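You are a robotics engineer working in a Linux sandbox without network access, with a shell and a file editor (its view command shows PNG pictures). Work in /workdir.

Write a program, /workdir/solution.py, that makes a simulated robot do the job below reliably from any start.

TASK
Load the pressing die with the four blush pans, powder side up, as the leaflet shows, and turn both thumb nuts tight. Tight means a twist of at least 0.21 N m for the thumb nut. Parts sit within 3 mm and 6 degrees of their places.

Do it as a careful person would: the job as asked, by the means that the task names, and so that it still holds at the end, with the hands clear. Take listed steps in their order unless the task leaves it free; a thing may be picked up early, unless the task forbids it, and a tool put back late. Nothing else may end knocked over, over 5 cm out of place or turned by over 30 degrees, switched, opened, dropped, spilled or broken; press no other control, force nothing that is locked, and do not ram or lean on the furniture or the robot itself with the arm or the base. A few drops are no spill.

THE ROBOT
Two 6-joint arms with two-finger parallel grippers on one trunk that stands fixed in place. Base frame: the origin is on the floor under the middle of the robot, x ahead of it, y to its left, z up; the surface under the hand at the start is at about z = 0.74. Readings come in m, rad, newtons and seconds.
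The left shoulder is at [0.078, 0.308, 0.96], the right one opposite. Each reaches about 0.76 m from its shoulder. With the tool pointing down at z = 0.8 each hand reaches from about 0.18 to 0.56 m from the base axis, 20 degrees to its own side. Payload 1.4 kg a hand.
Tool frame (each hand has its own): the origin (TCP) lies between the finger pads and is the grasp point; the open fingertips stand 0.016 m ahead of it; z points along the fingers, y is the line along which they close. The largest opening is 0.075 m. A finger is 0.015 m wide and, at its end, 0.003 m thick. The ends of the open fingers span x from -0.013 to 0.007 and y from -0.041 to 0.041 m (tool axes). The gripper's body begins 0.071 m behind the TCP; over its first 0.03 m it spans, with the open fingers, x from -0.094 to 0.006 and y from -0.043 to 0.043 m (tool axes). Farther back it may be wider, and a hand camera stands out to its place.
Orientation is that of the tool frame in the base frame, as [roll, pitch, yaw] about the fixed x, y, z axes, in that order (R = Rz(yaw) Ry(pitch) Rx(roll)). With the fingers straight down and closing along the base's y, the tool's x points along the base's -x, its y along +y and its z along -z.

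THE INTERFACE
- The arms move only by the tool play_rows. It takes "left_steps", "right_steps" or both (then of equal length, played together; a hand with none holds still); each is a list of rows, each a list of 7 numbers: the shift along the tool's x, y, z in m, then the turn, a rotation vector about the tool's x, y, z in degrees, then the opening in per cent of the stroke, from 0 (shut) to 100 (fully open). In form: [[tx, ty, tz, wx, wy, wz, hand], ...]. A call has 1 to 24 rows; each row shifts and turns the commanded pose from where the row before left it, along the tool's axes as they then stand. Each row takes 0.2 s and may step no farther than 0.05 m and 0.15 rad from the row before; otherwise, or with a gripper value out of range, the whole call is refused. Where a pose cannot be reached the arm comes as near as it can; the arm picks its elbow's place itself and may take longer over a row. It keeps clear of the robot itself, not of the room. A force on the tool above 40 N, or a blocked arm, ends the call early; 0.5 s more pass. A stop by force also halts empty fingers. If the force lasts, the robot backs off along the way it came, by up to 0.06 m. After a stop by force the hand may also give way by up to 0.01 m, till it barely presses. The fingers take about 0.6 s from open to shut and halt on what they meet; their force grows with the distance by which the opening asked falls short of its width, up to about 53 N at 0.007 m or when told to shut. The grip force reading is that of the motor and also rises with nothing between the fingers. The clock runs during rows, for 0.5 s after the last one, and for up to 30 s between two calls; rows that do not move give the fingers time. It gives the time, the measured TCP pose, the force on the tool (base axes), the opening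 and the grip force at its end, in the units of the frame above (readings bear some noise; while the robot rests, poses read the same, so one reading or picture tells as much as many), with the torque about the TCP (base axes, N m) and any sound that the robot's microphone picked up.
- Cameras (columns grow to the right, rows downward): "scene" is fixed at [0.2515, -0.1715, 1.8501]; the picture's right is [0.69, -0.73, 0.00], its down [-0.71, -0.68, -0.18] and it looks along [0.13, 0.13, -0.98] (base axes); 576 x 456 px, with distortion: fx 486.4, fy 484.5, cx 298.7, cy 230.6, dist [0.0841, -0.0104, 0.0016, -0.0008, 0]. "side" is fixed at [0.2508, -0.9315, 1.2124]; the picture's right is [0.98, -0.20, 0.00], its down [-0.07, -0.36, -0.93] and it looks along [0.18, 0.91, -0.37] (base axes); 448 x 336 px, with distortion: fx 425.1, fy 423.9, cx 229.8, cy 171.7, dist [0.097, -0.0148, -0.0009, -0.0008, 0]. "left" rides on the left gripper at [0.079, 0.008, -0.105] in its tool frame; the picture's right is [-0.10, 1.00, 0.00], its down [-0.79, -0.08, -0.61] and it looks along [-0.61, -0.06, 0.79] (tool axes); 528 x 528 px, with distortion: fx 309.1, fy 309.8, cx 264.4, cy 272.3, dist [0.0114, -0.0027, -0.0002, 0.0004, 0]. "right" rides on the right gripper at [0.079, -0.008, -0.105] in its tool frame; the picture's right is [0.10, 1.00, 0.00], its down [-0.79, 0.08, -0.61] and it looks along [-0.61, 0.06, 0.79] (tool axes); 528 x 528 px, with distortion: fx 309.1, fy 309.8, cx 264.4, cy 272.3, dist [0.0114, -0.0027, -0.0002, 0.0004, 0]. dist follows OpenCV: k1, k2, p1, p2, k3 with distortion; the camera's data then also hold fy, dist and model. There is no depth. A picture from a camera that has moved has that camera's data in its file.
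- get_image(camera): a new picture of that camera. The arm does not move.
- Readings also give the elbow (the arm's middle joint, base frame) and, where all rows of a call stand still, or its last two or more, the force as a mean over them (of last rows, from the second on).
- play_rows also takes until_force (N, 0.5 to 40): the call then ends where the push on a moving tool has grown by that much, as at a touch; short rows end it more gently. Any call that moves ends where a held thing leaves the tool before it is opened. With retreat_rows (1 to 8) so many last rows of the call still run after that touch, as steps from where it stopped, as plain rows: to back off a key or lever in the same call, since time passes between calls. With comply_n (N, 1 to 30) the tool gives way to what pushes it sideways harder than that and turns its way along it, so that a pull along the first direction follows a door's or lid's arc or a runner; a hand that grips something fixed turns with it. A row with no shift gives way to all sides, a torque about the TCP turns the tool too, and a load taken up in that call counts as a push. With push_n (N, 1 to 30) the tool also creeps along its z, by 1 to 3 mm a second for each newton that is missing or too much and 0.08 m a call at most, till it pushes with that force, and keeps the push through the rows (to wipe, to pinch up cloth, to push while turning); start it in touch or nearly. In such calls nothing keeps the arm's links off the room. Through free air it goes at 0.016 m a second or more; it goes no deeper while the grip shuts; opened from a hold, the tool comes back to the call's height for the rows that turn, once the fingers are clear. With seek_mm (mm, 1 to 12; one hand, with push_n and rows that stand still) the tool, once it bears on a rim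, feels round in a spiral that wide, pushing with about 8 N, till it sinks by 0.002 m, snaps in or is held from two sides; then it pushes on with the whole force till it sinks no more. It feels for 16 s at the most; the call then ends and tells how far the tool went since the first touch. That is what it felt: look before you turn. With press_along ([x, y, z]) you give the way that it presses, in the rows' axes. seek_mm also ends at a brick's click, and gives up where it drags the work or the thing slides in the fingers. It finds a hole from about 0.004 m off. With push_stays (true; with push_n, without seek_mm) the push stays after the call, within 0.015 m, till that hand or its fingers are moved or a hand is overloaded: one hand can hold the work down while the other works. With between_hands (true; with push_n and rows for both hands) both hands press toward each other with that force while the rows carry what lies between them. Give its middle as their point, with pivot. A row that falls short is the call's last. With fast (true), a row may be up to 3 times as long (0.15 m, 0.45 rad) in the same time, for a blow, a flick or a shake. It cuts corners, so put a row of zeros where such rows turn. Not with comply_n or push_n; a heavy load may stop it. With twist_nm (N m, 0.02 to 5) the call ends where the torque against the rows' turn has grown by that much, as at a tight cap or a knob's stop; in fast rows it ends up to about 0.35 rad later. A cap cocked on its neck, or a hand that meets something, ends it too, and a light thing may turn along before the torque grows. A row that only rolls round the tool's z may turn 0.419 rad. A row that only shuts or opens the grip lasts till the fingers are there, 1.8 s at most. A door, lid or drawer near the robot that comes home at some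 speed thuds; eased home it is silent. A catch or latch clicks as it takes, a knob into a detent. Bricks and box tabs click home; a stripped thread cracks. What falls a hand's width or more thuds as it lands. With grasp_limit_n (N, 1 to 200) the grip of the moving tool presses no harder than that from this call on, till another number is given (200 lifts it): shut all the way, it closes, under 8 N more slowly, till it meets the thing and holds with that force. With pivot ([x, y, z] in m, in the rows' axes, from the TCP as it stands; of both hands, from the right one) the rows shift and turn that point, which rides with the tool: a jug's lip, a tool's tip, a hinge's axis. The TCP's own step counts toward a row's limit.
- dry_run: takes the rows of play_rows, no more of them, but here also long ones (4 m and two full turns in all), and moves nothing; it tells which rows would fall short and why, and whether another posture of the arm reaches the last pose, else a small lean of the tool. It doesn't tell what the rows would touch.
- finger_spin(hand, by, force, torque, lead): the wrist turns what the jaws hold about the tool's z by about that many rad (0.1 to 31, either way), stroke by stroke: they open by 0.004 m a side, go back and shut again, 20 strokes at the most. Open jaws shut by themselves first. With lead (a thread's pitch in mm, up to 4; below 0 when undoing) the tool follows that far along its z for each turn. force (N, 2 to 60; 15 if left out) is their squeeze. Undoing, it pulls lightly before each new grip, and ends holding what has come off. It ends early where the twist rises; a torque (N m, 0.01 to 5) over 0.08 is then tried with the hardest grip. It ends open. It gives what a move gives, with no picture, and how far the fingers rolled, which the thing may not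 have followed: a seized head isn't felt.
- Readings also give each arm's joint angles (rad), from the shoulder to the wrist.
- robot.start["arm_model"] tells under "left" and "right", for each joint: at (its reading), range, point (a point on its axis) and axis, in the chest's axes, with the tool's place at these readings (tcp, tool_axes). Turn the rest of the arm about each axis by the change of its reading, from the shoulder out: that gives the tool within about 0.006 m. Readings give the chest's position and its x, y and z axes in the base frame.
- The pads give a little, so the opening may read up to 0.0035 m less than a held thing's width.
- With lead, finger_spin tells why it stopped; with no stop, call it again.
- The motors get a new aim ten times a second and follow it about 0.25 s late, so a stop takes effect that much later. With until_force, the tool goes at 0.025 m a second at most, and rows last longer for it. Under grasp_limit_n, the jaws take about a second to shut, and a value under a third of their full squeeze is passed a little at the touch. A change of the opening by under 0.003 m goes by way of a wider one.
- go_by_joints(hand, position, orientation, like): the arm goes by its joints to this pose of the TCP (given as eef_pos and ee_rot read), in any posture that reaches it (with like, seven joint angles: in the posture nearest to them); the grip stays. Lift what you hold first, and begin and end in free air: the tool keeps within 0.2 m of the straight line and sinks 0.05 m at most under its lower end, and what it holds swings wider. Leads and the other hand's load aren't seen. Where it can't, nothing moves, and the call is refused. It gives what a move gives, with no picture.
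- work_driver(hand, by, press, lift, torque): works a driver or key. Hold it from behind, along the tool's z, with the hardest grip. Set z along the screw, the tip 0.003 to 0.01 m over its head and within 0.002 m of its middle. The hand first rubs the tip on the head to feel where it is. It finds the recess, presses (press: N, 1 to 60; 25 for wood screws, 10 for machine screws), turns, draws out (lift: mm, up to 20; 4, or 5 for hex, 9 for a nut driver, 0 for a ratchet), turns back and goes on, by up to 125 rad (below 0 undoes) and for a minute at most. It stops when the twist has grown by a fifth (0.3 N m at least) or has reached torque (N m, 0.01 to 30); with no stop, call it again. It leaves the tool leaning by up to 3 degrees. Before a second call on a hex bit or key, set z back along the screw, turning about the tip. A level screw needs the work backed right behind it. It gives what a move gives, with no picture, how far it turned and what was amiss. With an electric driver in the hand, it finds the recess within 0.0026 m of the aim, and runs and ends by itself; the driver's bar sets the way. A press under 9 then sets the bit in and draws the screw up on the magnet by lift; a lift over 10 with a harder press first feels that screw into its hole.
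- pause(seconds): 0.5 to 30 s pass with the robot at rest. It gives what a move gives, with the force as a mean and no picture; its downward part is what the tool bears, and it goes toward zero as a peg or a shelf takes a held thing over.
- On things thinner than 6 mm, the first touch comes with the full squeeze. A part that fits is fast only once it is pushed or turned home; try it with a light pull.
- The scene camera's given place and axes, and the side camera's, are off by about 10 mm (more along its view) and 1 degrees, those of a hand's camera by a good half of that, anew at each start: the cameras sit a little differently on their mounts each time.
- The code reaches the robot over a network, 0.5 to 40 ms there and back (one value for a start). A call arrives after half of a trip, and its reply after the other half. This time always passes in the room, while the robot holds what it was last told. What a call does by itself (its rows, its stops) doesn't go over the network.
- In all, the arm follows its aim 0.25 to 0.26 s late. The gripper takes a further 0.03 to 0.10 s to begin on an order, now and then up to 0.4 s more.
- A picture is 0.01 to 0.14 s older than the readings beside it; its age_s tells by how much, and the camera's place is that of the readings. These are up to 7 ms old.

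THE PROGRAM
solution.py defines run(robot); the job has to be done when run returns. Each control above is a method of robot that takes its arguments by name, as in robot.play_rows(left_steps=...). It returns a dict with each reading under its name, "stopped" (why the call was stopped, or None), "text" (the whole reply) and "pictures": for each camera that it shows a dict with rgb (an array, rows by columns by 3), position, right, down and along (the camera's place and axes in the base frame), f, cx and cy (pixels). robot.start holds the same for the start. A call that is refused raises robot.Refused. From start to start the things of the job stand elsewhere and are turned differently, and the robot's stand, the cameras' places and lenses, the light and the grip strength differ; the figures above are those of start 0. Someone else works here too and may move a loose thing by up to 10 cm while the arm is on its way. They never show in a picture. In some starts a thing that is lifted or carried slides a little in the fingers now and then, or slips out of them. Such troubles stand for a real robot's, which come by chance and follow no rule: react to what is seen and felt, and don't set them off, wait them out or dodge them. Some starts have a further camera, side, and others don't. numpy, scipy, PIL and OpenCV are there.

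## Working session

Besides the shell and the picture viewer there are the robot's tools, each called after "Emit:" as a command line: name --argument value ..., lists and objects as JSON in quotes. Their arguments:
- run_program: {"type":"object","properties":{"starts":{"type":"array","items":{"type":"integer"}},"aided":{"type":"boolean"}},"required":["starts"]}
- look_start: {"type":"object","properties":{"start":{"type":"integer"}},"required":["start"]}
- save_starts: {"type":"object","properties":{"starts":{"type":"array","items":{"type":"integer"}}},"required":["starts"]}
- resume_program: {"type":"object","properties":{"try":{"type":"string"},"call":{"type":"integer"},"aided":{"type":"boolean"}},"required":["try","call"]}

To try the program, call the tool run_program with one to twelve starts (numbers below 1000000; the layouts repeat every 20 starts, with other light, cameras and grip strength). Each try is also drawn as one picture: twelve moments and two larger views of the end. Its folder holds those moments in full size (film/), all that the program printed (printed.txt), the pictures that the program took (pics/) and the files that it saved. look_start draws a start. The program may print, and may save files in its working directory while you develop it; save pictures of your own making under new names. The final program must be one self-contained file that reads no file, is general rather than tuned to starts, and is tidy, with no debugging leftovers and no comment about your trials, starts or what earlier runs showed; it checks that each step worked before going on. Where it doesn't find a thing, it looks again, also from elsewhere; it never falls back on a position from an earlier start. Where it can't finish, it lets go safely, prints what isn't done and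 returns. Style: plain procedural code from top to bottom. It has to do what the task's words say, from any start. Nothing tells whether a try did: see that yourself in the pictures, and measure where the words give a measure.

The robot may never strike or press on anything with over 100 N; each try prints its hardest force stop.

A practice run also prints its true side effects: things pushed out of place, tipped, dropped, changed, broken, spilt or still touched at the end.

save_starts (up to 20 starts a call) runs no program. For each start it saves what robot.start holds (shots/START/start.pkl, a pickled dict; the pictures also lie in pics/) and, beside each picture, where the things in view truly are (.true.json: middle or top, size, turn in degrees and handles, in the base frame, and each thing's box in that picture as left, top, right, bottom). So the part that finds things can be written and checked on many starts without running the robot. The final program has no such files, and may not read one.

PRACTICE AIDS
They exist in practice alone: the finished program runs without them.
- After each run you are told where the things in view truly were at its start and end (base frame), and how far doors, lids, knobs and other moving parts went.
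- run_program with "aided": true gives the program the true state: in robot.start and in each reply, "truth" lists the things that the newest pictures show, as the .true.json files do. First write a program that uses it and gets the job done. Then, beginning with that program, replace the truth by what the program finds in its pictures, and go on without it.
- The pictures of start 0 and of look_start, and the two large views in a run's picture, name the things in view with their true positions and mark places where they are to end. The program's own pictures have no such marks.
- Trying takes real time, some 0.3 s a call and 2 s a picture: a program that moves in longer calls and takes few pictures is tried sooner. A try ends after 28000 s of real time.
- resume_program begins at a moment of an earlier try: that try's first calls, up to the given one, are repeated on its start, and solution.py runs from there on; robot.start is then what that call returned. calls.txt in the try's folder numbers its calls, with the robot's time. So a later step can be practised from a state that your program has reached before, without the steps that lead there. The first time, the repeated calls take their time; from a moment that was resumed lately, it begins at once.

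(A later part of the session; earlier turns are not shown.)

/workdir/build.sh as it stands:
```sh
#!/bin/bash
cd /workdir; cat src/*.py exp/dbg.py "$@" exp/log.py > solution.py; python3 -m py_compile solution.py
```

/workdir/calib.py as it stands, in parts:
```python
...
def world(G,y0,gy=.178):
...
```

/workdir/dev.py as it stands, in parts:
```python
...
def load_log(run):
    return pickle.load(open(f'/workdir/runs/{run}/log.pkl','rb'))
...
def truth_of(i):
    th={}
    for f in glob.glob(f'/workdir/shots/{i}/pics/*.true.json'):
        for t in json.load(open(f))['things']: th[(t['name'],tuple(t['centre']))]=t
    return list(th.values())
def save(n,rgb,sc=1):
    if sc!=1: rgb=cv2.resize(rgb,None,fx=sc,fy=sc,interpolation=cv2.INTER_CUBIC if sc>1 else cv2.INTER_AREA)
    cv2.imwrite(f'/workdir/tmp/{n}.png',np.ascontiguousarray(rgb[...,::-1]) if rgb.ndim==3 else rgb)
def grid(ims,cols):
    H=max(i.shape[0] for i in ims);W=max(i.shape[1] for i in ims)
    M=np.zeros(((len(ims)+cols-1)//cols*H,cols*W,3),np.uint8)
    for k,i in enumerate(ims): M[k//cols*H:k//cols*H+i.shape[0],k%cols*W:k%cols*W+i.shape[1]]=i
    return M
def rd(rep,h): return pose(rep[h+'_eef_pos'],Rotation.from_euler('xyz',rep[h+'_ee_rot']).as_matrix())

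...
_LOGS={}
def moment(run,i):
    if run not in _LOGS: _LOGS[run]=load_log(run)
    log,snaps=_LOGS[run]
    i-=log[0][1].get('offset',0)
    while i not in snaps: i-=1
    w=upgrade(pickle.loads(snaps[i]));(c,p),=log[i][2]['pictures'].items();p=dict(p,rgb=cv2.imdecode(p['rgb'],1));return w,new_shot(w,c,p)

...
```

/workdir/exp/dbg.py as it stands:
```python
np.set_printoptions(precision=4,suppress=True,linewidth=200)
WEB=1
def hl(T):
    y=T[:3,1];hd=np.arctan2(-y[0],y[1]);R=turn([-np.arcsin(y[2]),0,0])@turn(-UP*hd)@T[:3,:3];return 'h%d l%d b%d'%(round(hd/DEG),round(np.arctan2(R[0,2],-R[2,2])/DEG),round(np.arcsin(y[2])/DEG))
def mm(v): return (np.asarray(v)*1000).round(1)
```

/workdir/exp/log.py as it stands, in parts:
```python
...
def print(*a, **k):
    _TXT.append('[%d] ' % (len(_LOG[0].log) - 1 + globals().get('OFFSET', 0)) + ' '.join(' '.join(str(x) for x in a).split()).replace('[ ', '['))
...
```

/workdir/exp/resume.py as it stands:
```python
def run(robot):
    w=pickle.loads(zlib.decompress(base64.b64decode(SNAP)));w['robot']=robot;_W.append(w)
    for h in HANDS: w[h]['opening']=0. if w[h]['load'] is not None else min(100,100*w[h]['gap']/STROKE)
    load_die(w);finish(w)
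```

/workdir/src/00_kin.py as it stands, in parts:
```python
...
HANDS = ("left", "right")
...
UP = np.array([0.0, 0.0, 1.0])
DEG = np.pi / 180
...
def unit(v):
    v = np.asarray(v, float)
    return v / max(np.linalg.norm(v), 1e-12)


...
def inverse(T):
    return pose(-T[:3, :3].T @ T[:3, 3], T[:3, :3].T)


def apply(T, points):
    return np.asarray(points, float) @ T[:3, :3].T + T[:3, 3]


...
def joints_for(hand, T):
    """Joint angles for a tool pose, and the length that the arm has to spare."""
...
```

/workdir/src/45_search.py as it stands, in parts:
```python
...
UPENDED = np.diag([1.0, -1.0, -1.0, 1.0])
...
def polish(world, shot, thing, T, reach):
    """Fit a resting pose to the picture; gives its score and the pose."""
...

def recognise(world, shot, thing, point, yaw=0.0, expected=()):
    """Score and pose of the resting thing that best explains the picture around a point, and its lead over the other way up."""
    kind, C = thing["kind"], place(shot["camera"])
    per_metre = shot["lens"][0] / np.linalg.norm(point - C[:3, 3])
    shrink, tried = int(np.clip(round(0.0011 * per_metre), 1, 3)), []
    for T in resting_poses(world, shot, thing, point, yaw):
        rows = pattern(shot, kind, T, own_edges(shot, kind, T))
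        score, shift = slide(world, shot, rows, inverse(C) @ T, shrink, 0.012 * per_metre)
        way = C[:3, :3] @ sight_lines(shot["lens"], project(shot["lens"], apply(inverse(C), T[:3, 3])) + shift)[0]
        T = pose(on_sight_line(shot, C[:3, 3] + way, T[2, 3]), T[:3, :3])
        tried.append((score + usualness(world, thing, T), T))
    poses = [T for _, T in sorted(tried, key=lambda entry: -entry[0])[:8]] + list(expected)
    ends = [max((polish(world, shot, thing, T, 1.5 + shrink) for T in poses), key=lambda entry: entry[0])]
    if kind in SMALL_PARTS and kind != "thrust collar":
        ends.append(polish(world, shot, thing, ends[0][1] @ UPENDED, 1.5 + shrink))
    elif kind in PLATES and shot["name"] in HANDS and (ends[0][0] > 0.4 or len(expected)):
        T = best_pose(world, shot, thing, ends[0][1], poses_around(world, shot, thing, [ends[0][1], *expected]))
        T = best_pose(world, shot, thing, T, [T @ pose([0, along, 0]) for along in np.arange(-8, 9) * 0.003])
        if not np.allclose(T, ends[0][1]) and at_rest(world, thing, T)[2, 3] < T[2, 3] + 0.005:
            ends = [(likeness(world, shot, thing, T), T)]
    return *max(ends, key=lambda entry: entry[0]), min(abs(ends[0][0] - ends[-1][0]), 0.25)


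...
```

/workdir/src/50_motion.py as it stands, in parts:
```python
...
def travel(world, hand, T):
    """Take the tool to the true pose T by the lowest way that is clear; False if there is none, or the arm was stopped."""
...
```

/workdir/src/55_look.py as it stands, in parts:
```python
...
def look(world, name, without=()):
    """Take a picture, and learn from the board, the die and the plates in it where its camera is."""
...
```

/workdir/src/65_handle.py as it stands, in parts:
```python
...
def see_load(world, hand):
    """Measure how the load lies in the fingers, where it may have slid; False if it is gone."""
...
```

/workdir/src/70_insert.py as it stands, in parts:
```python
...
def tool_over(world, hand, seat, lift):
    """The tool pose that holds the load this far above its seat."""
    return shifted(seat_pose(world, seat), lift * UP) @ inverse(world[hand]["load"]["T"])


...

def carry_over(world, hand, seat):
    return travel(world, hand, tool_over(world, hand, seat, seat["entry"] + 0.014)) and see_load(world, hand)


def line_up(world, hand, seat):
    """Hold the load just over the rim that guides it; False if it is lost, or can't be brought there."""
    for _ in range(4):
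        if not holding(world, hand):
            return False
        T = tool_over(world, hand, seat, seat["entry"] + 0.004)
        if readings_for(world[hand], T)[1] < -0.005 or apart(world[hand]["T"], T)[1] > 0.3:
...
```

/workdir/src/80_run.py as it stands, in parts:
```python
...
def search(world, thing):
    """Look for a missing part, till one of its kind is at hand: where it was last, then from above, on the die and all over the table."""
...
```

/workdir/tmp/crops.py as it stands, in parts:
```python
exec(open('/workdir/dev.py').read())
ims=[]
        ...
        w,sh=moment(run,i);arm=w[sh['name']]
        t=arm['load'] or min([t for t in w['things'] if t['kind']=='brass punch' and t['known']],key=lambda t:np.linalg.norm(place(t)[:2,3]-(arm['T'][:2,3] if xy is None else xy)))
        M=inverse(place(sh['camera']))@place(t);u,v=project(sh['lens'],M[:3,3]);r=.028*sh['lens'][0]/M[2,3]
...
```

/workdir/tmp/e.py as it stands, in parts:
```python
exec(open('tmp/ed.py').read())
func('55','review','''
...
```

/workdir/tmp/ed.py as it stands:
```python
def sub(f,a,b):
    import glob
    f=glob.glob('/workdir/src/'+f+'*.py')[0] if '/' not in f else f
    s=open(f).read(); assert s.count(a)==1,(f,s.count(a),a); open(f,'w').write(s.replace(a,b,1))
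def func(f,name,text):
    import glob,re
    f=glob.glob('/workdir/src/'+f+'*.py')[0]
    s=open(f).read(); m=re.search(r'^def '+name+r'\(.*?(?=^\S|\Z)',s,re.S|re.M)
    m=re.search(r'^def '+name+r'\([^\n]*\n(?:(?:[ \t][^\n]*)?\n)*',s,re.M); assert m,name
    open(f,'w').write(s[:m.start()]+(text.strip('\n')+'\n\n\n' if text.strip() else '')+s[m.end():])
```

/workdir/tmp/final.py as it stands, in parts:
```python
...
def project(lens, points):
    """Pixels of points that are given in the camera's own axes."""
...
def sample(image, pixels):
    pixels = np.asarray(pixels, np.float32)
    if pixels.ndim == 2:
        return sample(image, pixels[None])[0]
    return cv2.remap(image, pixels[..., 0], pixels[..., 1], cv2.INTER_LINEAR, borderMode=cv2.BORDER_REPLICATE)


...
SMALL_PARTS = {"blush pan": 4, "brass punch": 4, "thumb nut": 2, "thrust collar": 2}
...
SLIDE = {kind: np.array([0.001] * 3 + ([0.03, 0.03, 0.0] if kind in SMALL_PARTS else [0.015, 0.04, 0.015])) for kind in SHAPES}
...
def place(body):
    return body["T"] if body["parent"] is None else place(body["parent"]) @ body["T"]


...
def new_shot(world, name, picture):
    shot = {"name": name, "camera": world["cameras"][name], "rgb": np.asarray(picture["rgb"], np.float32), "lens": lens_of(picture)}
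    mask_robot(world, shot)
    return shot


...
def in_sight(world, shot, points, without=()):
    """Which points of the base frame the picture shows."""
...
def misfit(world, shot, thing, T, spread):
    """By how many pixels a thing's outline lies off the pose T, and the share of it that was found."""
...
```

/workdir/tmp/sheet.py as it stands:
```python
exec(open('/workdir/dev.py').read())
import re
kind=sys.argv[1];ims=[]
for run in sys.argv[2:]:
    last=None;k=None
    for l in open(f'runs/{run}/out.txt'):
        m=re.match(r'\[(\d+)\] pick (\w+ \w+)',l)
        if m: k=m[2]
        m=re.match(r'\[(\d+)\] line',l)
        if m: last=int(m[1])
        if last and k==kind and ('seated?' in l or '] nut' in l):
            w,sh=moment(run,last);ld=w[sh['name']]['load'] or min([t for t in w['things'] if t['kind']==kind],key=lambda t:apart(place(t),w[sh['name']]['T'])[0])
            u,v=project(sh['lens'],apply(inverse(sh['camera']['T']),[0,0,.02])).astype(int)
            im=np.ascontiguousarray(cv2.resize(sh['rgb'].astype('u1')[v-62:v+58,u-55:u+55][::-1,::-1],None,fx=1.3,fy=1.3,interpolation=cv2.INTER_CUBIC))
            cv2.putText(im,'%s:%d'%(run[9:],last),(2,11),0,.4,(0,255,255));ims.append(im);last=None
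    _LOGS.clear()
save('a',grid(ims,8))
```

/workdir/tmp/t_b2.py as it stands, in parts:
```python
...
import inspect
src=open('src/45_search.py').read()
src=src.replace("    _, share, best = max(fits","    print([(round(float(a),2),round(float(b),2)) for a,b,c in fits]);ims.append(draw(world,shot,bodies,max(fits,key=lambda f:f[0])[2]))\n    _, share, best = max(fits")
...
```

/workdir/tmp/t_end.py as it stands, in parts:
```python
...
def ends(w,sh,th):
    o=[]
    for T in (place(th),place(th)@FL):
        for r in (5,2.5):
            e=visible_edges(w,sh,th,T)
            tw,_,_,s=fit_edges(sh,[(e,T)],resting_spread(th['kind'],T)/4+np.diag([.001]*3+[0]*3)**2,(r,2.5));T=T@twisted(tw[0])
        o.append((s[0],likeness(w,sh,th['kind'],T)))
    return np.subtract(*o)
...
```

View /workdir/tmp/a.png

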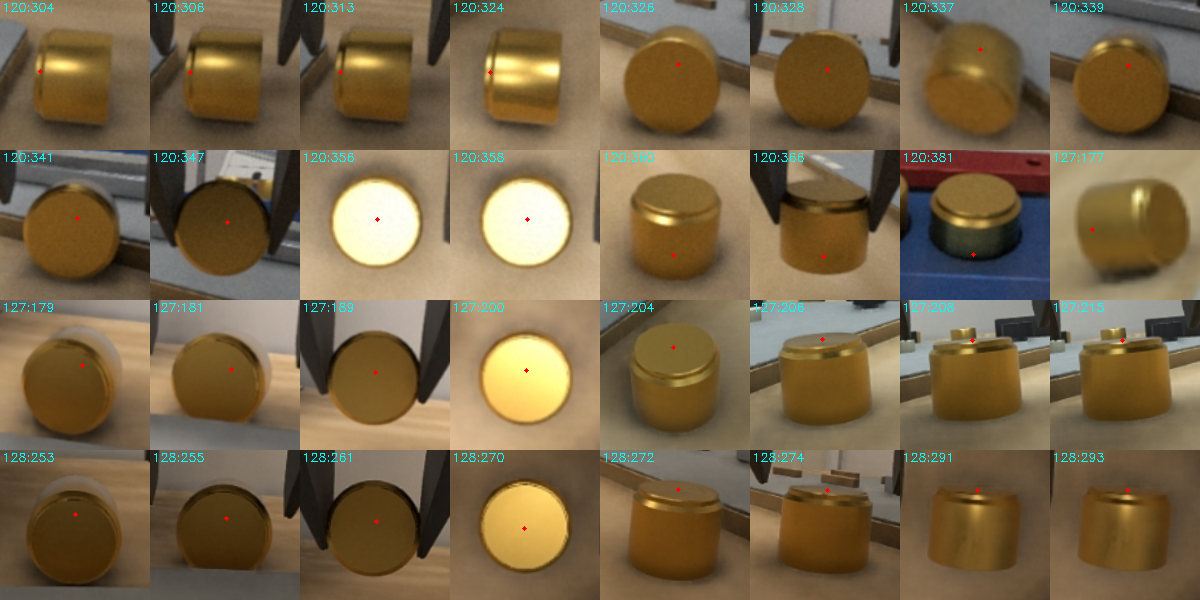

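```bash
cd /workdir && cat > tmp/mk_punch.py <<'E'
exec(open('/workdir/dev.py').read())
D=[]
for run in sys.argv[2:]:
    log,snaps=load_log(run);_LOGS[run]=(log,snaps)
    for i in sorted(snaps):
        w,sh=moment(run,i)
        if w['pressure bar']['parent'] is w['die']: break
        if sh['name'] not in HANDS: continue
        for n,t in enumerate([t for t in w['things'] if t['kind']=='brass punch']):
            if not t['known']: continue
            M=inverse(place(sh['camera']))@place(t);u=project(sh['lens'],M[:3,3])
            if M[2,3]<.05 or np.linalg.norm(M[:3,3])>.34 or u.min()<25 or u.max()>503: continue
            D.append(dict(run=run,i=i,n=n,w=pickle.dumps(dict(w,P=None)),pic=list(log[i][2]['pictures'].values())[0],name=sh['name']))
    _LOGS.clear()
pickle.dump(D,open('tmp/punch%s.pkl'%sys.argv[1],'wb'));print(len(D))
E
export OMP_NUM_THREADS=1; (python3 tmp/mk_punch.py a $(cd runs; ls -d 032* | grep -v 134) &  python3 tmp/mk_punch.py b $(cd runs; ls -d 031* 028_start{86,91,97} 026_start{61,63,66}) ; wait)
cat > tmp/t_step0.py <<'E'
exec(open('/workdir/dev.py').read())
def strip(sh,T):
    M=inverse(place(sh['camera']))@T;eye=inverse(M)[:3,3];e=1 if eye[2]>=0 else -1
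    a=np.arctan2(eye[1],eye[0])+np.linspace(-.9,.9,31);ring=np.column_stack([np.cos(a),np.sin(a),0*a])
    A=ring*.0148+[0,0,e*.013];B=ring*.0165+[0,0,e*.010];s=np.arange(-2,3.01,.1)
    P=A+s[:,None,None]*(B-A)
    return sample(sh['rgb'],project(sh['lens'],apply(M,P))),np.arcsin(unit(eye-[0,0,e*.013])[2]*e)/DEG
ims=[]
for a in sys.argv[1:]:
    run,idx=a.split(':')
    for i in map(int,idx.split(',')):
        w,sh=moment(run,i);arm=w[sh['name']]
        t=arm['load'] or min([t for t in w['things'] if t['kind']=='brass punch' and t['known']],key=lambda t:np.linalg.norm(place(t)[:2,3]-arm['T'][:2,3]))
        im,el=strip(sh,place(t));im=cv2.resize(im.astype('u1'),(124,102));cv2.putText(im,'%s:%d %d'%(run[9:],i,el),(2,11),0,.4,(0,255,255));ims.append(im)
save('a',grid(ims,8))
E
python3 tmp/t_step0.py 032_start120:360,366,374,381,339 032_start127:177,204,206,208,215,179 032_start128:272,274,282,253,255 032_start120:241,294,326 032_start127:248,264,348 032_start128:316,336 032_start125:200,333 032_start122:236,259 032_start130:201,223 032_start137:204,233
```

```text
1216
1924
```

View /workdir/tmp/a.png

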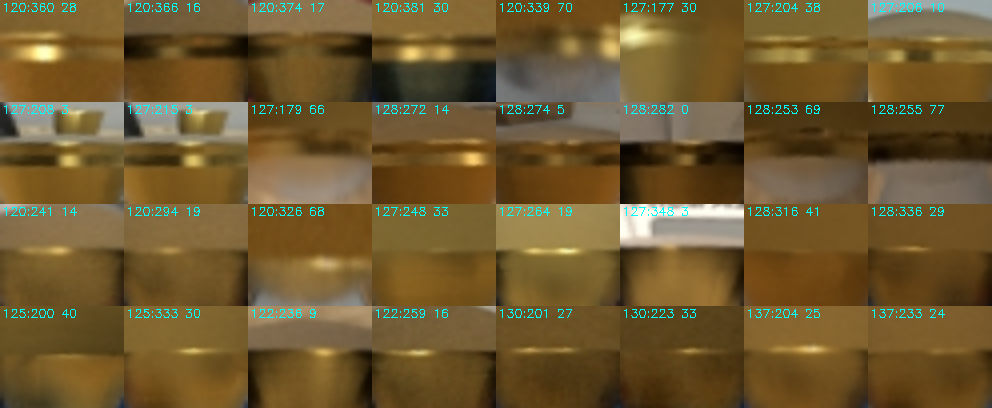

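```bash
cd /workdir && cat > tmp/mk_strips.py <<'E'
exec(open('/workdir/dev.py').read())
D=pickle.load(open('tmp/punch%s.pkl'%sys.argv[1],'rb'));O=[];key=None
WRONG={'032_start120':(337,999),'032_start127':(0,203),'032_start128':(0,269)}
who={}
for d in D:
    w=pickle.loads(d['w']);t=[t for t in w['things'] if t['kind']=='brass punch'][d['n']]
    if (d['run'],d['i']) in (('032_start120',374),('032_start127',189),('032_start128',264)) and w[d['name']]['load'] is t: who[d['run']]=d['n']
print(who)
for d in D:
    w=pickle.loads(d['w']);t=[t for t in w['things'] if t['kind']=='brass punch'][d['n']]
    if key!=(d['run'],d['i']): sh=new_shot(w,d['name'],dict(d['pic'],rgb=cv2.imdecode(d['pic']['rgb'],1)));key=(d['run'],d['i'])
    T=place(t);M=inverse(place(sh['camera']))@T;eye=inverse(M)[:3,3];e=1 if eye[2]>=0 else -1
    a=np.arctan2(eye[1],eye[0])+np.linspace(-.8,.8,25);ring=np.column_stack([np.cos(a),np.sin(a),0*a])
    A=ring*.0148+[0,0,e*.013];B=ring*.0165+[0,0,e*.010];s=np.arange(-2,3.01,.1)
    P=A+s[:,None,None]*(B-A)
    vis=in_sight(w,sh,apply(T,P[[10,25,40]].reshape(-1,3)),[t]).reshape(3,-1).all(0)
    lo,hi=WRONG.get(d['run'],(1,0));wrong=who.get(d['run'])==d['n'] and lo<=d['i']<=hi
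    O.append(dict(id='%s:%d'%(d['run'][9:],d['i']),im=sample(sh['rgb'],project(sh['lens'],apply(M,P))),vis=vis,el=np.arcsin(unit(eye-[0,0,e*.013])[2]*e)/DEG,dist=np.linalg.norm(eye),step=(e<0)!=wrong,
      state='held' if w[d['name']]['load'] is t else 'seat' if t['parent'] is not None else 'loose',fit=misfit(w,sh,t,T,SLIDE['brass punch'])))
pickle.dump(O,open('tmp/strips%s.pkl'%sys.argv[1],'wb'))
E
export OMP_NUM_THREADS=1; (python3 tmp/mk_strips.py a & python3 tmp/mk_strips.py b; wait)
cat > tmp/t_step.py <<'E'
exec(open('/workdir/dev.py').read())
O=[o for k in 'ab' for o in pickle.load(open('tmp/strips%s.pkl'%k,'rb')) if o['vis'].mean()>.7 and o['fit'][1]>.5 and o['fit'][0]<2.5]
def feat(o):
    L=np.log(o['im'][:,o['vis']].sum(2)+30);L=cv2.blur(L,(3,1))
    p=np.median(np.abs(L[2:]-L[:-2]),1)   # s=-1.9..2.9
    return max(min(p[k],p[k+g]) for k in range(10,27) for g in (11,12,13))
for o in O: o['f']=feat(o)
for lo,hi in ((-5,6),(6,12),(12,20),(20,35),(35,50),(50,62),(62,90)):
  for d0,d1 in ((0,.2),(.2,.34)):
    S=[o for o in O if lo<=o['el']<hi and d0<o['dist']<=d1];fl=sorted([o for o in S if not o['step']],key=lambda o:-o['f']);st=sorted([o for o in S if o['step']],key=lambda o:o['f'])
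    if fl: print(lo,hi,d1,'flat',len(fl),np.percentile([o['f'] for o in fl],[50,95]).round(3),[(o['id'],round(float(o['f']),3)) for o in fl[:2]],'step',[round(float(o['f']),3) for o in st][:9])
E
python3 tmp/t_step.py | sed 's/0\././g'
```

```text
{'032_start120': 0, '032_start127': 0, '032_start128': 0}
{}
-5 6 .2 flat 27 [.063 .249] [('127:342', .382), ('127:344', .257)] step [.136, .156, .165, .3, .305, .416, .523, .544, .63]
-5 6 .34 flat 21 [.043 .087] [('137:278', .123), ('91:325', .087)] step [.055, .067, .123]
6 12 .2 flat 67 [.029 .108] [('127:348', .211), ('127:342', .194)] step [.128, .2]
6 12 .34 flat 69 [.029 .075] [('125:122', .091), ('91:289', .087)] step [.024, .042, .045, .099, .102]
12 20 .2 flat 222 [.032 .051] [('61:216', .083), ('119:336', .064)] step [.069, .235, .235, .239, .241, .245, .34]
12 20 .34 flat 104 [.024 .04 ] [('61:127', .049), ('120:87', .047)] step [.056, .061, .074, .085, .088, .108]
20 35 .2 flat 497 [.032 .051] [('91:408', .069), ('125:351', .065)] step [.121, .136, .151, .332]
20 35 .34 flat 153 [.022 .041] [('128:346', .11), ('128:370', .057)] step [.029, .033, .045, .068, .085, .086, .105, .122, .129]
35 50 .2 flat 167 [.03  .078] [('63:262', .122), ('112:310', .121)] step [.07, .246]
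35 50 .34 flat 58 [.015 .027] [('104:334', .079), ('109:9', .031)] step [.032, .083]
50 62 .2 flat 18 [.046 .07 ] [('109:228', .078), ('125:207', .069)] step []
50 62 .34 flat 53 [.014 .027] [('86:24', .039), ('109:24', .033)] step []
62 90 .2 flat 22 [.033 .083] [('125:301', .102), ('122:269', .083)] step [.019, .073, .093, .105, .109, .116, .143, .145, .157]
62 90 .34 flat 27 [.015 .099] [('128:233', .111), ('128:205', .099)] step []
```

```bash
cd /workdir && cat > tmp/t_step.py <<'E'
exec(open('/workdir/dev.py').read())
O=[o for k in 'ab' for o in pickle.load(open('tmp/strips%s.pkl'%k,'rb')) if o['vis'].mean()>.7 and o['fit'][1]>.5 and o['fit'][0]<2.5]
def feat(o,bl,q,mode):
    L=cv2.blur(np.log(o['im'][:,o['vis']].sum(2)+30),(bl,1))
    G=L[2:]-L[:-2]
    if mode==1: G=G-np.median(np.lib.stride_tricks.sliding_window_view(np.pad(G,((7,7),(0,0)),'edge'),15,0),-1)
    p=np.percentile(np.abs(G),q,axis=1) if q else np.abs(G).mean(1)
    if mode==2: return max(min(p[k]-p[k-8:k-3].mean(),p[k+g]-p[k+g+4:k+g+9].mean()) for k in range(10,27) for g in (10,11,12,13))
    return max(min(p[k],p[k+g]) for k in range(10,27) for g in (10,11,12,13))-np.median(p)
for bl,q,mode in itertools.product((3,7),(50,70,0),(0,2)):
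  print(bl,q,mode,end=' ')
  for d0,d1 in ((0,.2),(.2,.3)):
    S=[o for o in O if 11<=o['el']<52 and d0<o['dist']<=d1]
    for o in S: o['f']=feat(o,bl,q,mode)
    fl=[o['f'] for o in S if not o['step']];st=sorted([o['f'] for o in S if o['step']])
    print((np.percentile(fl,[50,95,99,100])*1000).astype(int),(np.array(st)[[0,1,2,len(st)//2]]*1000).astype(int),end=' | ')
  print()
E
OMP_NUM_THREADS=1 python3 tmp/t_step.py
```

```text
3 50 0 [ 16  37  54 103] [ 49  56 110 218] | [10 23 35 79] [20 28 37 65] | 
3 50 2 [11 29 41 86] [ 55  57 111 219] | [ 9 23 30 58] [19 24 39 67] | 
3 70 0 [ 20  61  96 166] [ 71 141 191 316] | [15 36 51 63] [ 49  58  67 110] | 
3 70 2 [ 15  49  85 152] [ 73 152 193 319] | [14 33 54 65] [ 39  43  67 116] | 
3 0 0 [ 15  40  60 109] [ 56 165 197 234] | [10 25 35 44] [ 31  42  53 121] | 
3 0 2 [ 11  34  58 101] [ 58 171 211 228] | [10 25 33 48] [ 23  26  54 121] | 
7 50 0 [ 17  38  50 133] [ 44  54  66 207] | [11 25 31 70] [26 32 39 69] | 
7 50 2 [ 12  32  45 131] [ 45  61  62 208] | [11 26 33 58] [24 25 39 71] | 
7 70 0 [ 21  65 101 213] [ 47 165 243 321] | [15 38 55 88] [ 56  62  65 167] | 
7 70 2 [ 16  56  90 205] [ 47 168 264 306] | [15 36 56 68] [ 51  53  64 174] | 
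7 0 0 [ 16  42  63 115] [ 44 163 203 230] | [10 26 35 43] [ 31  43  48 119] | 
7 0 2 [ 12  35  58 109] [ 45 164 215 231] | [10 25 34 48] [ 27  31  49 120] | 
```

```bash
cd /workdir && sed -i '/^for bl,q,mode/,$d' tmp/t_step.py && cat >> tmp/t_step.py <<'E'
ims=[]
for d0,d1 in ((0,.2),(.2,.3)):
    S=[o for o in O if 11<=o['el']<52 and d0<o['dist']<=d1]
    for o in S: o['f']=feat(o,5,0,2)
    for o in sorted([o for o in S if not o['step']],key=lambda o:-o['f'])[:8]+sorted([o for o in S if o['step']],key=lambda o:o['f'])[:8]:
        im=cv2.resize(o['im'].astype('u1'),(124,102));cv2.putText(im,'%s %d'%(o['id'],o['el']),(2,11),0,.4,(0,255,255));cv2.putText(im,'%d %s %d'%(o['f']*1000,o['state'],o['dist']*100),(2,98),0,.4,(0,255,255));ims.append(im)
save('a',grid(ims,8))
E
OMP_NUM_THREADS=1 python3 tmp/t_step.py
```

```text
(no output)
```

View /workdir/tmp/a.png

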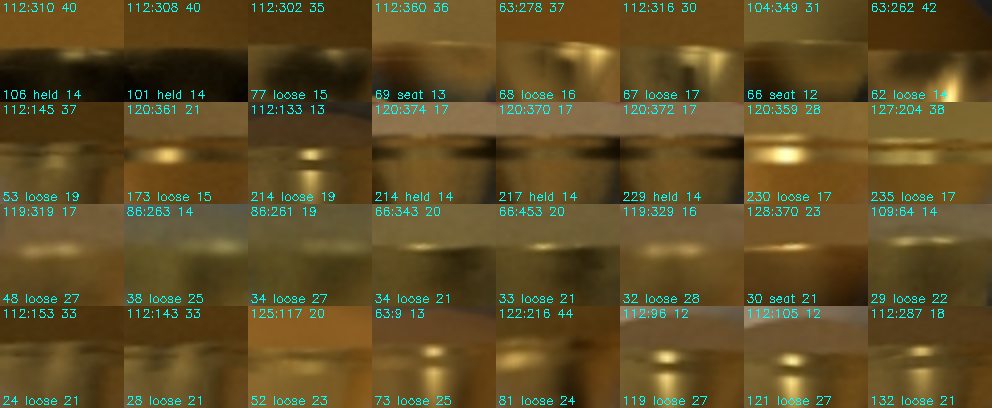

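```bash
cd /workdir && python3 - <<'E'
exec(open('tmp/ed.py').read())
sub('45','''def recognise(world, shot, thing, point, yaw=0.0, expected=()):''','''def step_on_top(world, shot, thing, T):
    """Whether a standing punch has its stepped end up, which shows as a second line below the rim; None if this view can't tell."""
    T = T if T[2, 2] > 0 else T @ UPENDED
    eye = apply(inverse(T), place(shot["camera"])[:3, 3]) - 0.013 * UP
    if thing["kind"] != "brass punch" or T[2, 2] < 0.85 or np.linalg.norm(eye) > 0.2 or not 0.14 < unit(eye)[2] < 0.8:
        return None
    ring = np.array([[np.cos(a), np.sin(a), 0] for a in np.arctan2(eye[1], eye[0]) + np.linspace(-0.8, 0.8, 25)])
    rim, shoulder = 0.0148 * ring + 0.013 * UP, 0.0165 * ring + 0.01 * UP
    strip = apply(T, rim + np.linspace(-2, 3, 51)[:, None, None] * (shoulder - rim))
    seen = in_sight(world, shot, strip[[10, 25, 40]].reshape(-1, 3), [thing]).reshape(3, -1).all(0)
    if seen.mean() < 0.7:
        return None
    rgb = sample(shot["rgb"], project(shot["lens"], apply(inverse(place(shot["camera"])), strip[:, seen])))
    light = cv2.blur(np.log(rgb.sum(2) + 30), (5, 1))
    edge = np.abs(light[2:] - light[:-2]).mean(1)
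    return max(min(edge[upper] - edge[upper - 8:upper - 3].mean(), edge[lower] - edge[lower + 4:lower + 9].mean())
               for upper in range(13, 25) for lower in range(upper + 10, upper + 14)) > 0.11


def recognise(world, shot, thing, point, yaw=0.0, expected=()):''')
sub('45','''        ends.append(polish(world, shot, thing, ends[0][1] @ UPENDED, 1.5 + shrink))
''','''        ends.append(polish(world, shot, thing, ends[0][1] @ UPENDED, 1.5 + shrink))
        score, T = max(ends, key=lambda entry: entry[0])
        upended = step_on_top(world, shot, thing, T)
        if upended is not None:
            return score, ends[int(upended != (ends[0][1][2, 2] < 0))][1], 0.25
''')
func('70','carry_over','''def carry_over(world, hand, seat):
    """Take the load to over its seat; False if it doesn't get there, or turns out to be upside down."""
    load = world[hand]["load"]
    if not (travel(world, hand, tool_over(world, hand, seat, seat["entry"] + 0.014)) and see_load(world, hand)):
        return False
    if load["kind"] == "brass punch" and step_on_top(world, look(world, hand), load, place(load)):
        load.update(T=load["T"] @ UPENDED, lead=0.1)
        return False
    return True
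''')
E
cat > tmp/t_step2.py <<'E'
exec(open('/workdir/dev.py').read())
exec(open('src/45_search.py').read().replace("upper + 14)) > 0.11","upper + 14))"))
D=pickle.load(open('tmp/punch%s.pkl'%sys.argv[1],'rb'));O=[];key=None
for d in D:
    w=pickle.loads(d['w']);t=[t for t in w['things'] if t['kind']=='brass punch'][d['n']]
    if key!=(d['run'],d['i']): sh=new_shot(w,d['name'],dict(d['pic'],rgb=cv2.imdecode(d['pic']['rgb'],1)));key=(d['run'],d['i'])
    f=step_on_top(w,sh,t,place(t))
    if f is not None: O.append((int(f*1000),'%s:%d.%d%s'%(d['run'][9:],d['i'],d['n'],'h' if w[d['name']]['load'] is t else 's' if t['parent'] is not None else 'l')))
print(len(O),' '.join('%d %s;'%o for o in sorted(O)[::-1] if o[0]>62))
E
export OMP_NUM_THREADS=1; (python3 tmp/t_step2.py a & python3 tmp/t_step2.py b; wait); python3 - <<'E'
exec(open('/workdir/dev.py').read())
for d in sorted(os.listdir('shots')):
    o=[(t['name'][-5:],t['tilt']) for t in truth_of(d) if t.get('tilt',0)>60 and t['name'] in SMALL_PARTS]
    if o: print(d,o,end='; ')
E
python3 tmp/sheet.py 'thumb nut' $(cd runs; ls -d 032*)
```

```text
475 331 120:366.0h; 317 120:381.0s; 280 128:272.0l; 253 120:368.0h; 235 127:204.0l; 230 120:359.0l; 229 120:372.0h; 217 120:370.0h; 214 120:374.0h; 177 127:206.0l; 173 120:361.0l;
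608 69 112:360.3s; 66 104:349.0s;
0 [('punch', 90)]; 1005 [('punch', 90)]; 11 [('punch', 90)]; 12 [('punch', 90), ('ollar', 180)]; 13 [('b nut', 90)]; 19 [('ollar', 90)]; 2 [('punch', 90)]; 20 [('punch', 90)]; 2013 [('b nut', 90)]; 22 [('punch', 90)]; 23 [('punch', 90), ('ollar', 90)]; 25 [('punch', 90)]; 3 [('punch', 90), ('ollar', 90)]; 33 [('b nut', 90)]; 39 [('ollar', 90)]; 5 [('punch', 90)]; 7 [('punch', 90)]; 8 [('punch', 90)]; 
```

View /workdir/tmp/a.png

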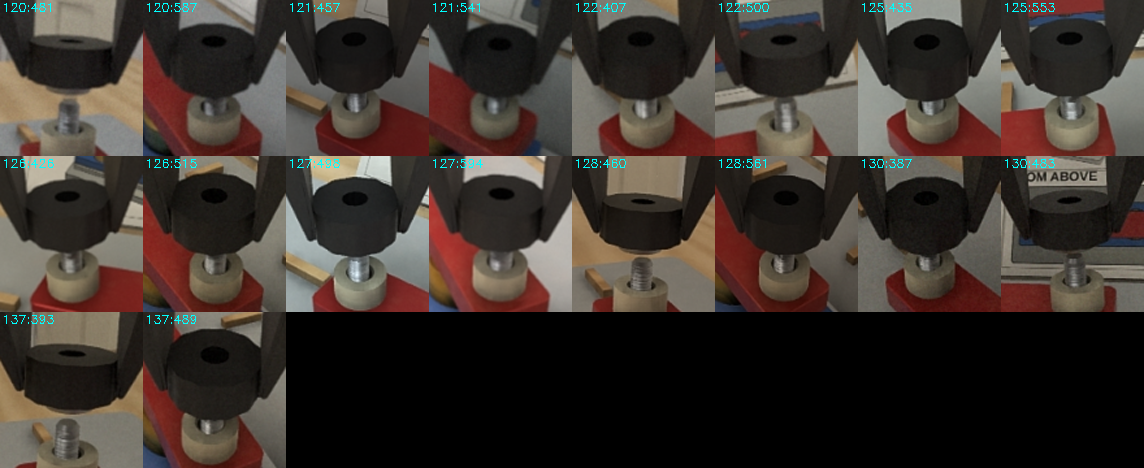

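```bash
cd /workdir && python3 - <<'E'
import re,glob
for d in sorted(glob.glob('runs/032*')):
    o=[];cur=None
    for l in open(d+'/out.txt'):
        m=re.search(r'straddle (\w)\w+ h\S+ l(\d+)',l)
        if m: cur=[];name=m[1]+m[2]
        m=re.search(r'\] t (\S+)',l)
        if m: cur.append(str(int(round(float(m[1])*100))))
        if 'tightened' in l: o.append(name+'(%d) '%len(cur)+' '.join(cur[-12:]))
    if o: print(d[-3:],' | '.join(o))
E
```

```text
120 r48(10) 6 1 7 2 3 8 3 -10 46 27 | l48(14) 6 4 4 -3 4 -4 5 4 6 -6 69 65 | r48(19) 30 17 16 40 15 24 31 35 37 32 40 54 | l48(2) 76 82 | r48(5) 26 38 27 42 74
121 r42(12) 0 1 2 7 -2 4 4 13 4 7 35 19 | l24(14) 4 5 6 3 4 8 2 21 10 -3 22 25 | r42(14) 18 17 22 28 50 30 30 39 32 29 44 47 | l24(4) 39 35 50 38 | r42(5) 7 23 33 44 37
122 l48(16) 5 7 3 0 4 1 -1 -45 18 -9 41 69 | l18(8) -3 4 0 -2 -1 3 82 95 | l48(13) 8 17 16 16 20 24 21 19 45 10 36 40 | l18(4) 24 17 48 58 | l48(6) 32 36 33 35 48 45
125 l48(11) 10 -1 5 6 3 7 12 16 14 23 32 | l12(10) -2 5 -1 15 13 22 14 13 22 18 | l48(60) 23 27 29 32 27 25 32 36 12 32 89 112 | l12(3) 30 54 60 | l48(2) 52 92
126 r36(16) -7 9 6 1 7 -2 18 -3 43 14 31 40 | l42(10) 5 6 3 2 4 8 7 6 30 43 | r36(11) 18 5 12 16 20 9 19 15 28 49 61 | l30(3) 5 40 68 | r36(6) 32 33 35 28 50 39
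127 r48(10) 3 3 4 4 0 5 2 -30 87 75 | l18(8) 1 4 2 7 2 -3 78 89 | r48(11) 14 11 28 23 23 23 59 30 28 43 47 | l18(2) 39 61 | r48(13) 26 26 18 16 21 28 35 14 12 5 44 53
128 r36(12) 7 6 -2 3 -5 3 2 1 -6 0 23 30 | l36(16) 5 -6 2 -1 0 16 16 11 18 15 20 20 | r30(12) 18 19 13 21 28 29 28 16 38 27 37 37 | l36(16) 27 16 25 26 16 36 31 32 56 34 45 40 | r30(8) 26 43 15 16 4 35 40 52
130 l48(12) -1 -2 0 2 0 -3 6 8 3 -5 22 19 | l12(10) 2 4 2 1 3 18 9 -5 33 38 | l48(10) 8 17 13 14 15 16 21 21 39 40 | l12(7) 5 45 34 42 29 48 55 | l48(12) 17 48 34 33 36 31 56 23 30 36 67 46
137 r30(21) -2 17 11 22 14 22 4 19 7 6 34 32 | l30(10) 3 4 -8 0 4 0 6 1 95 106 | r30(11) 11 9 17 13 23 32 43 31 14 53 37 | l36(2) 78 104 | r30(4) 27 25 42 41
```

```bash
cd /workdir && cat > tmp/t_tw.py <<'E'
exec(open('/workdir/dev.py').read())
for a in sys.argv[1:]:
    run,i0,i1=a.split(':');log,_=load_log(run);print(run);y0=None;c=0
    for i in range(int(i0),int(i1)+1):
        n,k,rep=log[i]
        if n!='play_rows': continue
        h='left' if 'left_steps' in k else 'right';T=rd(rep,h);y=np.arctan2(-T[0,1],T[1,1]);y0=y if y0 is None else y0
        cmd=sum((T[:3,:3]@np.array(r[3:6]))[2] for r in k[h+'_steps'])
        print(' ',i,'cmd %.1f yaw %.1f'%(cmd,(y-y0)/DEG),mm(T[:3,3]),np.round(rep[h+'_wrist_force']),np.round(rep[h+'_wrist_torque'],2),mm(rep[h+'_finger_gap']),'q4 %.2f'%joints_for(h,T)[0][4])
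E
OMP_NUM_THREADS=1 python3 tmp/t_tw.py 032_start137:640:642 032_start137:670:675 032_start120:740:742 032_start120:778:782 032_start122:658:660 032_start122:689:694 032_start128:756:767 | sed 's/  */ /g; s/0\././g'
```

```text
032_start137
 640 cmd -82.0 yaw .0 [542.1 89. 855.4] [-. -. 3.] [ .05 -.15 .01] 26.8 q4 1.43
 641 cmd -5.7 yaw -1.7 [542.3 89.5 855.4] [ 1. -4. 1.] [ .33 -.06 .94] 27.0 q4 1.41
 642 cmd -2.3 yaw -2.7 [542.4 89.4 855.3] [ 1. -3. 2.] [.18 .07 1.06] 27.2 q4 1.39
032_start137
 670 cmd .1 yaw .0 [541. 81.4 852.3] [ 1. -1. -.] [.02 .02 . ] 48.1 q4 2.18
 672 cmd .0 yaw .0 [541.2 81.1 852.8] [-1. -. 1.] [ .02 -.05 .08] 27.7 q4 2.18
 673 cmd -2.1 yaw -.4 [541.5 82.1 853.3] [ 2. -4. 1.] [.45 .23 .75] 27.7 q4 2.17
 674 cmd -2.3 yaw -1.6 [541.4 81.8 853.5] [ 2. -3. 3.] [.26 .44 1.01] 28.1 q4 2.16
 675 cmd .0 yaw -1.4 [54.8 81.3 852.6] [-. . -1.] [-.02 .02 . ] 48.1 q4 2.16
032_start120
 740 cmd -81.4 yaw .0 [541.3 4.7 847. ] [-3. 3. -.] [-.21 -.25 -.03] 28.7 q4 2.30
 741 cmd -5.7 yaw -3.9 [541.7 42. 846.5] [-1. -3. 3.] [.1 .07 .67] 28.7 q4 2.26
 742 cmd -2.3 yaw -6.1 [541.8 42.3 846. ] [-1. -3. 4.] [.05 .12 .63] 28.7 q4 2.25
032_start120
 779 cmd .0 yaw .0 [542.6 4.3 847.5] [-4. 2. .] [-.29 -.23 .06] 28.6 q4 2.33
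 780 cmd -2.1 yaw -1.0 [542.9 41.8 847.6] [ 2. -4. 2.] [.47 .37 .72] 28.6 q4 2.32
 781 cmd -2.3 yaw -2.5 [542.9 42. 846.6] [-2. -3. 4.] [.12 .13 .8 ] 28.7 q4 2.31
 782 cmd .0 yaw -4.2 [543.6 41.8 846. ] [ 1. -. .] [. .05 . ] 47.8 q4 2.29
032_start122
 658 cmd -57.2 yaw .0 [543.1 192. 85. ] [-2. . .] [ .05 -.24 .02] 26.9 q4 1.43
 659 cmd -5.7 yaw -1.7 [543.1 192. 85.4] [-1. -2. .] [ .27 -.08 .81] 26.9 q4 1.42
 660 cmd -2.3 yaw -2.8 [543.1 191.9 85.5] [-1. -1. 1.] [ .3 -.31 .94] 26.9 q4 1.41
032_start122
 689 cmd .0 yaw .0 [542.3 185.9 851.8] [ 1. -1. 2.] [-.02 -.15 -.03] 27.7 q4 1.87
 690 cmd -2.5 yaw -1.4 [542.4 186.5 851.1] [ 1. -1. 5.] [.14 .16 .23] 27.5 q4 1.86
 691 cmd -2.3 yaw -4.0 [541.9 185.9 851.9] [ 3. -1. 2.] [.07 .09 .16] 27.1 q4 1.85
 692 cmd -2.3 yaw -4.9 [541.7 186.2 851.6] [ 2. -2. 4.] [.14 .35 .46] 26.9 q4 1.85
 693 cmd -2.3 yaw -6.1 [541.5 185.9 851.4] [-4. -1. 1.] [ .05 -.19 .59] 26.9 q4 1.85
 694 cmd .0 yaw -8.7 [542.7 186.4 851.3] [ . -. 1.] [-.01 .01 .06] 47.9 q4 1.85
032_start128
 756 cmd -2.3 yaw .0 [538.7 87.8 849.3] [-. -2. 4.] [.06 .12 .25] 26.8 q4 2.07
 757 cmd -2.3 yaw -1.6 [538.6 88. 849.2] [-2. -1. 4.] [-.14 -.1 .16] 26.8 q4 2.06
 758 cmd -2.3 yaw -4.1 [538.5 88.3 849.1] [-. -1. 4.] [-.1 .05 .24] 26.8 q4 2.04
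 759 cmd -2.3 yaw -6.3 [538.3 88.3 849.2] [-. -2. 3.] [-.1 .05 .25] 26.8 q4 2.02
 760 cmd -2.3 yaw -8.6 [538.1 88.6 849.1] [-2. . -.] [-.05 -.16 .17] 26.8 q4 2.00
 761 cmd -2.3 yaw -1.4 [538.1 88.8 849.1] [-1. -2. 2.] [-.08 . .35] 26.8 q4 1.99
 762 cmd -2.3 yaw -12.9 [537.7 89.3 849. ] [ . -1. 2.] [-.19 -.05 .3 ] 26.8 q4 1.97
 763 cmd -2.3 yaw -15.1 [537.8 89.7 849. ] [-1. -2. 3.] [-.02 -.03 .31] 26.8 q4 1.95
 764 cmd -2.3 yaw -17.3 [537.9 89.9 849.3] [ 1. -2. 2.] [-.05 .24 .54] 26.8 q4 1.92
 765 cmd -2.3 yaw -19.6 [537.8 9.2 849. ] [-. -1. 2.] [-.18 . .33] 26.8 q4 1.90
 766 cmd -2.3 yaw -21.6 [537.7 9.4 849. ] [-. -1. 3.] [-.07 .01 .44] 26.8 q4 1.88
 767 cmd -2.3 yaw -24.1 [537.8 9.8 848.8] [-2. -1. 4.] [-.11 .06 .39] 26.8 q4 1.85
```

```bash
cd /workdir && ls exp runs | tr '\n' ' ' && cat resume.sh && grep -l -i 'twist' exp/* && ls *.md notes* 2>/dev/null; python3 - <<'E'
import json,glob
t=json.load(open(glob.glob('/workdir/shots/1/pics/*scene*.true.json')[0]))
print([x for x in t['things'] if 'nut' in x['name']][0], [k for k in t if k!='things'])
E
```

```text
exp: basic.py dbg.py e1.py e2.py e3.py e4.py e5.py e6.py e7.py e8.py e9.py e_far.py log.py r1.py r_guide.py resume.py stretch.py  runs: 003_start18 004_start2 005_start2 005_start20 005_start25 006_start2 007_start1 008_start12 008_start13 008_start15 008_start19 008_start2 008_start23 008_start3 008_start5 008_start7 008_start9 009_start10 010_start10 011_start10 012_start10 013_start10 014_start10 015_start10 016_start10 017_start10 018_start10 019_start30 019_start41 019_start44 019_start49 020_start44 021_start41 022_start42 022_start44 022_start47 023_start42 024_start42 025_start42 025_start45 025_start46 025_start47 026_start60 026_start61 026_start62 026_start63 026_start66 026_start68 026_start73 026_start78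 027_start60 027_start61 028_start60 028_start86 028_start91 028_start97 029_start91 030_start60 031_start104 031_start109 031_start112 031_start115 031_start116 031_start119 032_start120 032_start121 032_start122 032_start125 032_start126 032_start127 032_start128 032_start130 032_start134 032_start137 #!/bin/bash
# resume.sh RUN CALL [extra exp file]
cd /workdir; python3 - $1 $2 <<'P'
import pickle,sys,base64,zlib
log,snaps=pickle.load(open(f'runs/{sys.argv[1]}/log.pkl','rb'));off=log[0][1].get('offset',0)
open('tmp/snap.py','w').write("import pickle,zlib,base64\nOFFSET=%s\nSNAP=%r\n"%(sys.argv[2],base64.b64encode(zlib.compress(snaps[int(sys.argv[2])-off]))))
P
./build.sh tmp/snap.py ${3:-exp/resume.py}
exp/e9.py
{'name': 'thumb nut', 'centre': [0.377, -0.049, 0.748], 'size': [0.03, 0.03, 0.017], 'yaw': -154.0, 'tilt': 0, 'foot_top_z': [0.74, 0.757], 'box': [275, 248, 288, 261]} ['time_s']
```

```bash
cd /workdir && ls && wc -l src/*.py
```

```text
__pycache__
build.sh
calib.py
dev.py
ev.py
exp
final.sh
kin2.py
kinfit.py
mont.py
out.sh
pics
resume.sh
runs
shots
show.py
solution.py
src
start0
tab.py
tmp
   137 src/00_kin.py
    37 src/10_cam.py
    94 src/20_shapes.py
   111 src/25_parts.py
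   219 src/30_belief.py
   173 src/40_edges.py
   420 src/45_search.py
   157 src/50_motion.py
   120 src/55_look.py
   227 src/60_grasp.py
   136 src/65_handle.py
   172 src/70_insert.py
   201 src/75_nuts.py
   143 src/80_run.py
  2347 total
```

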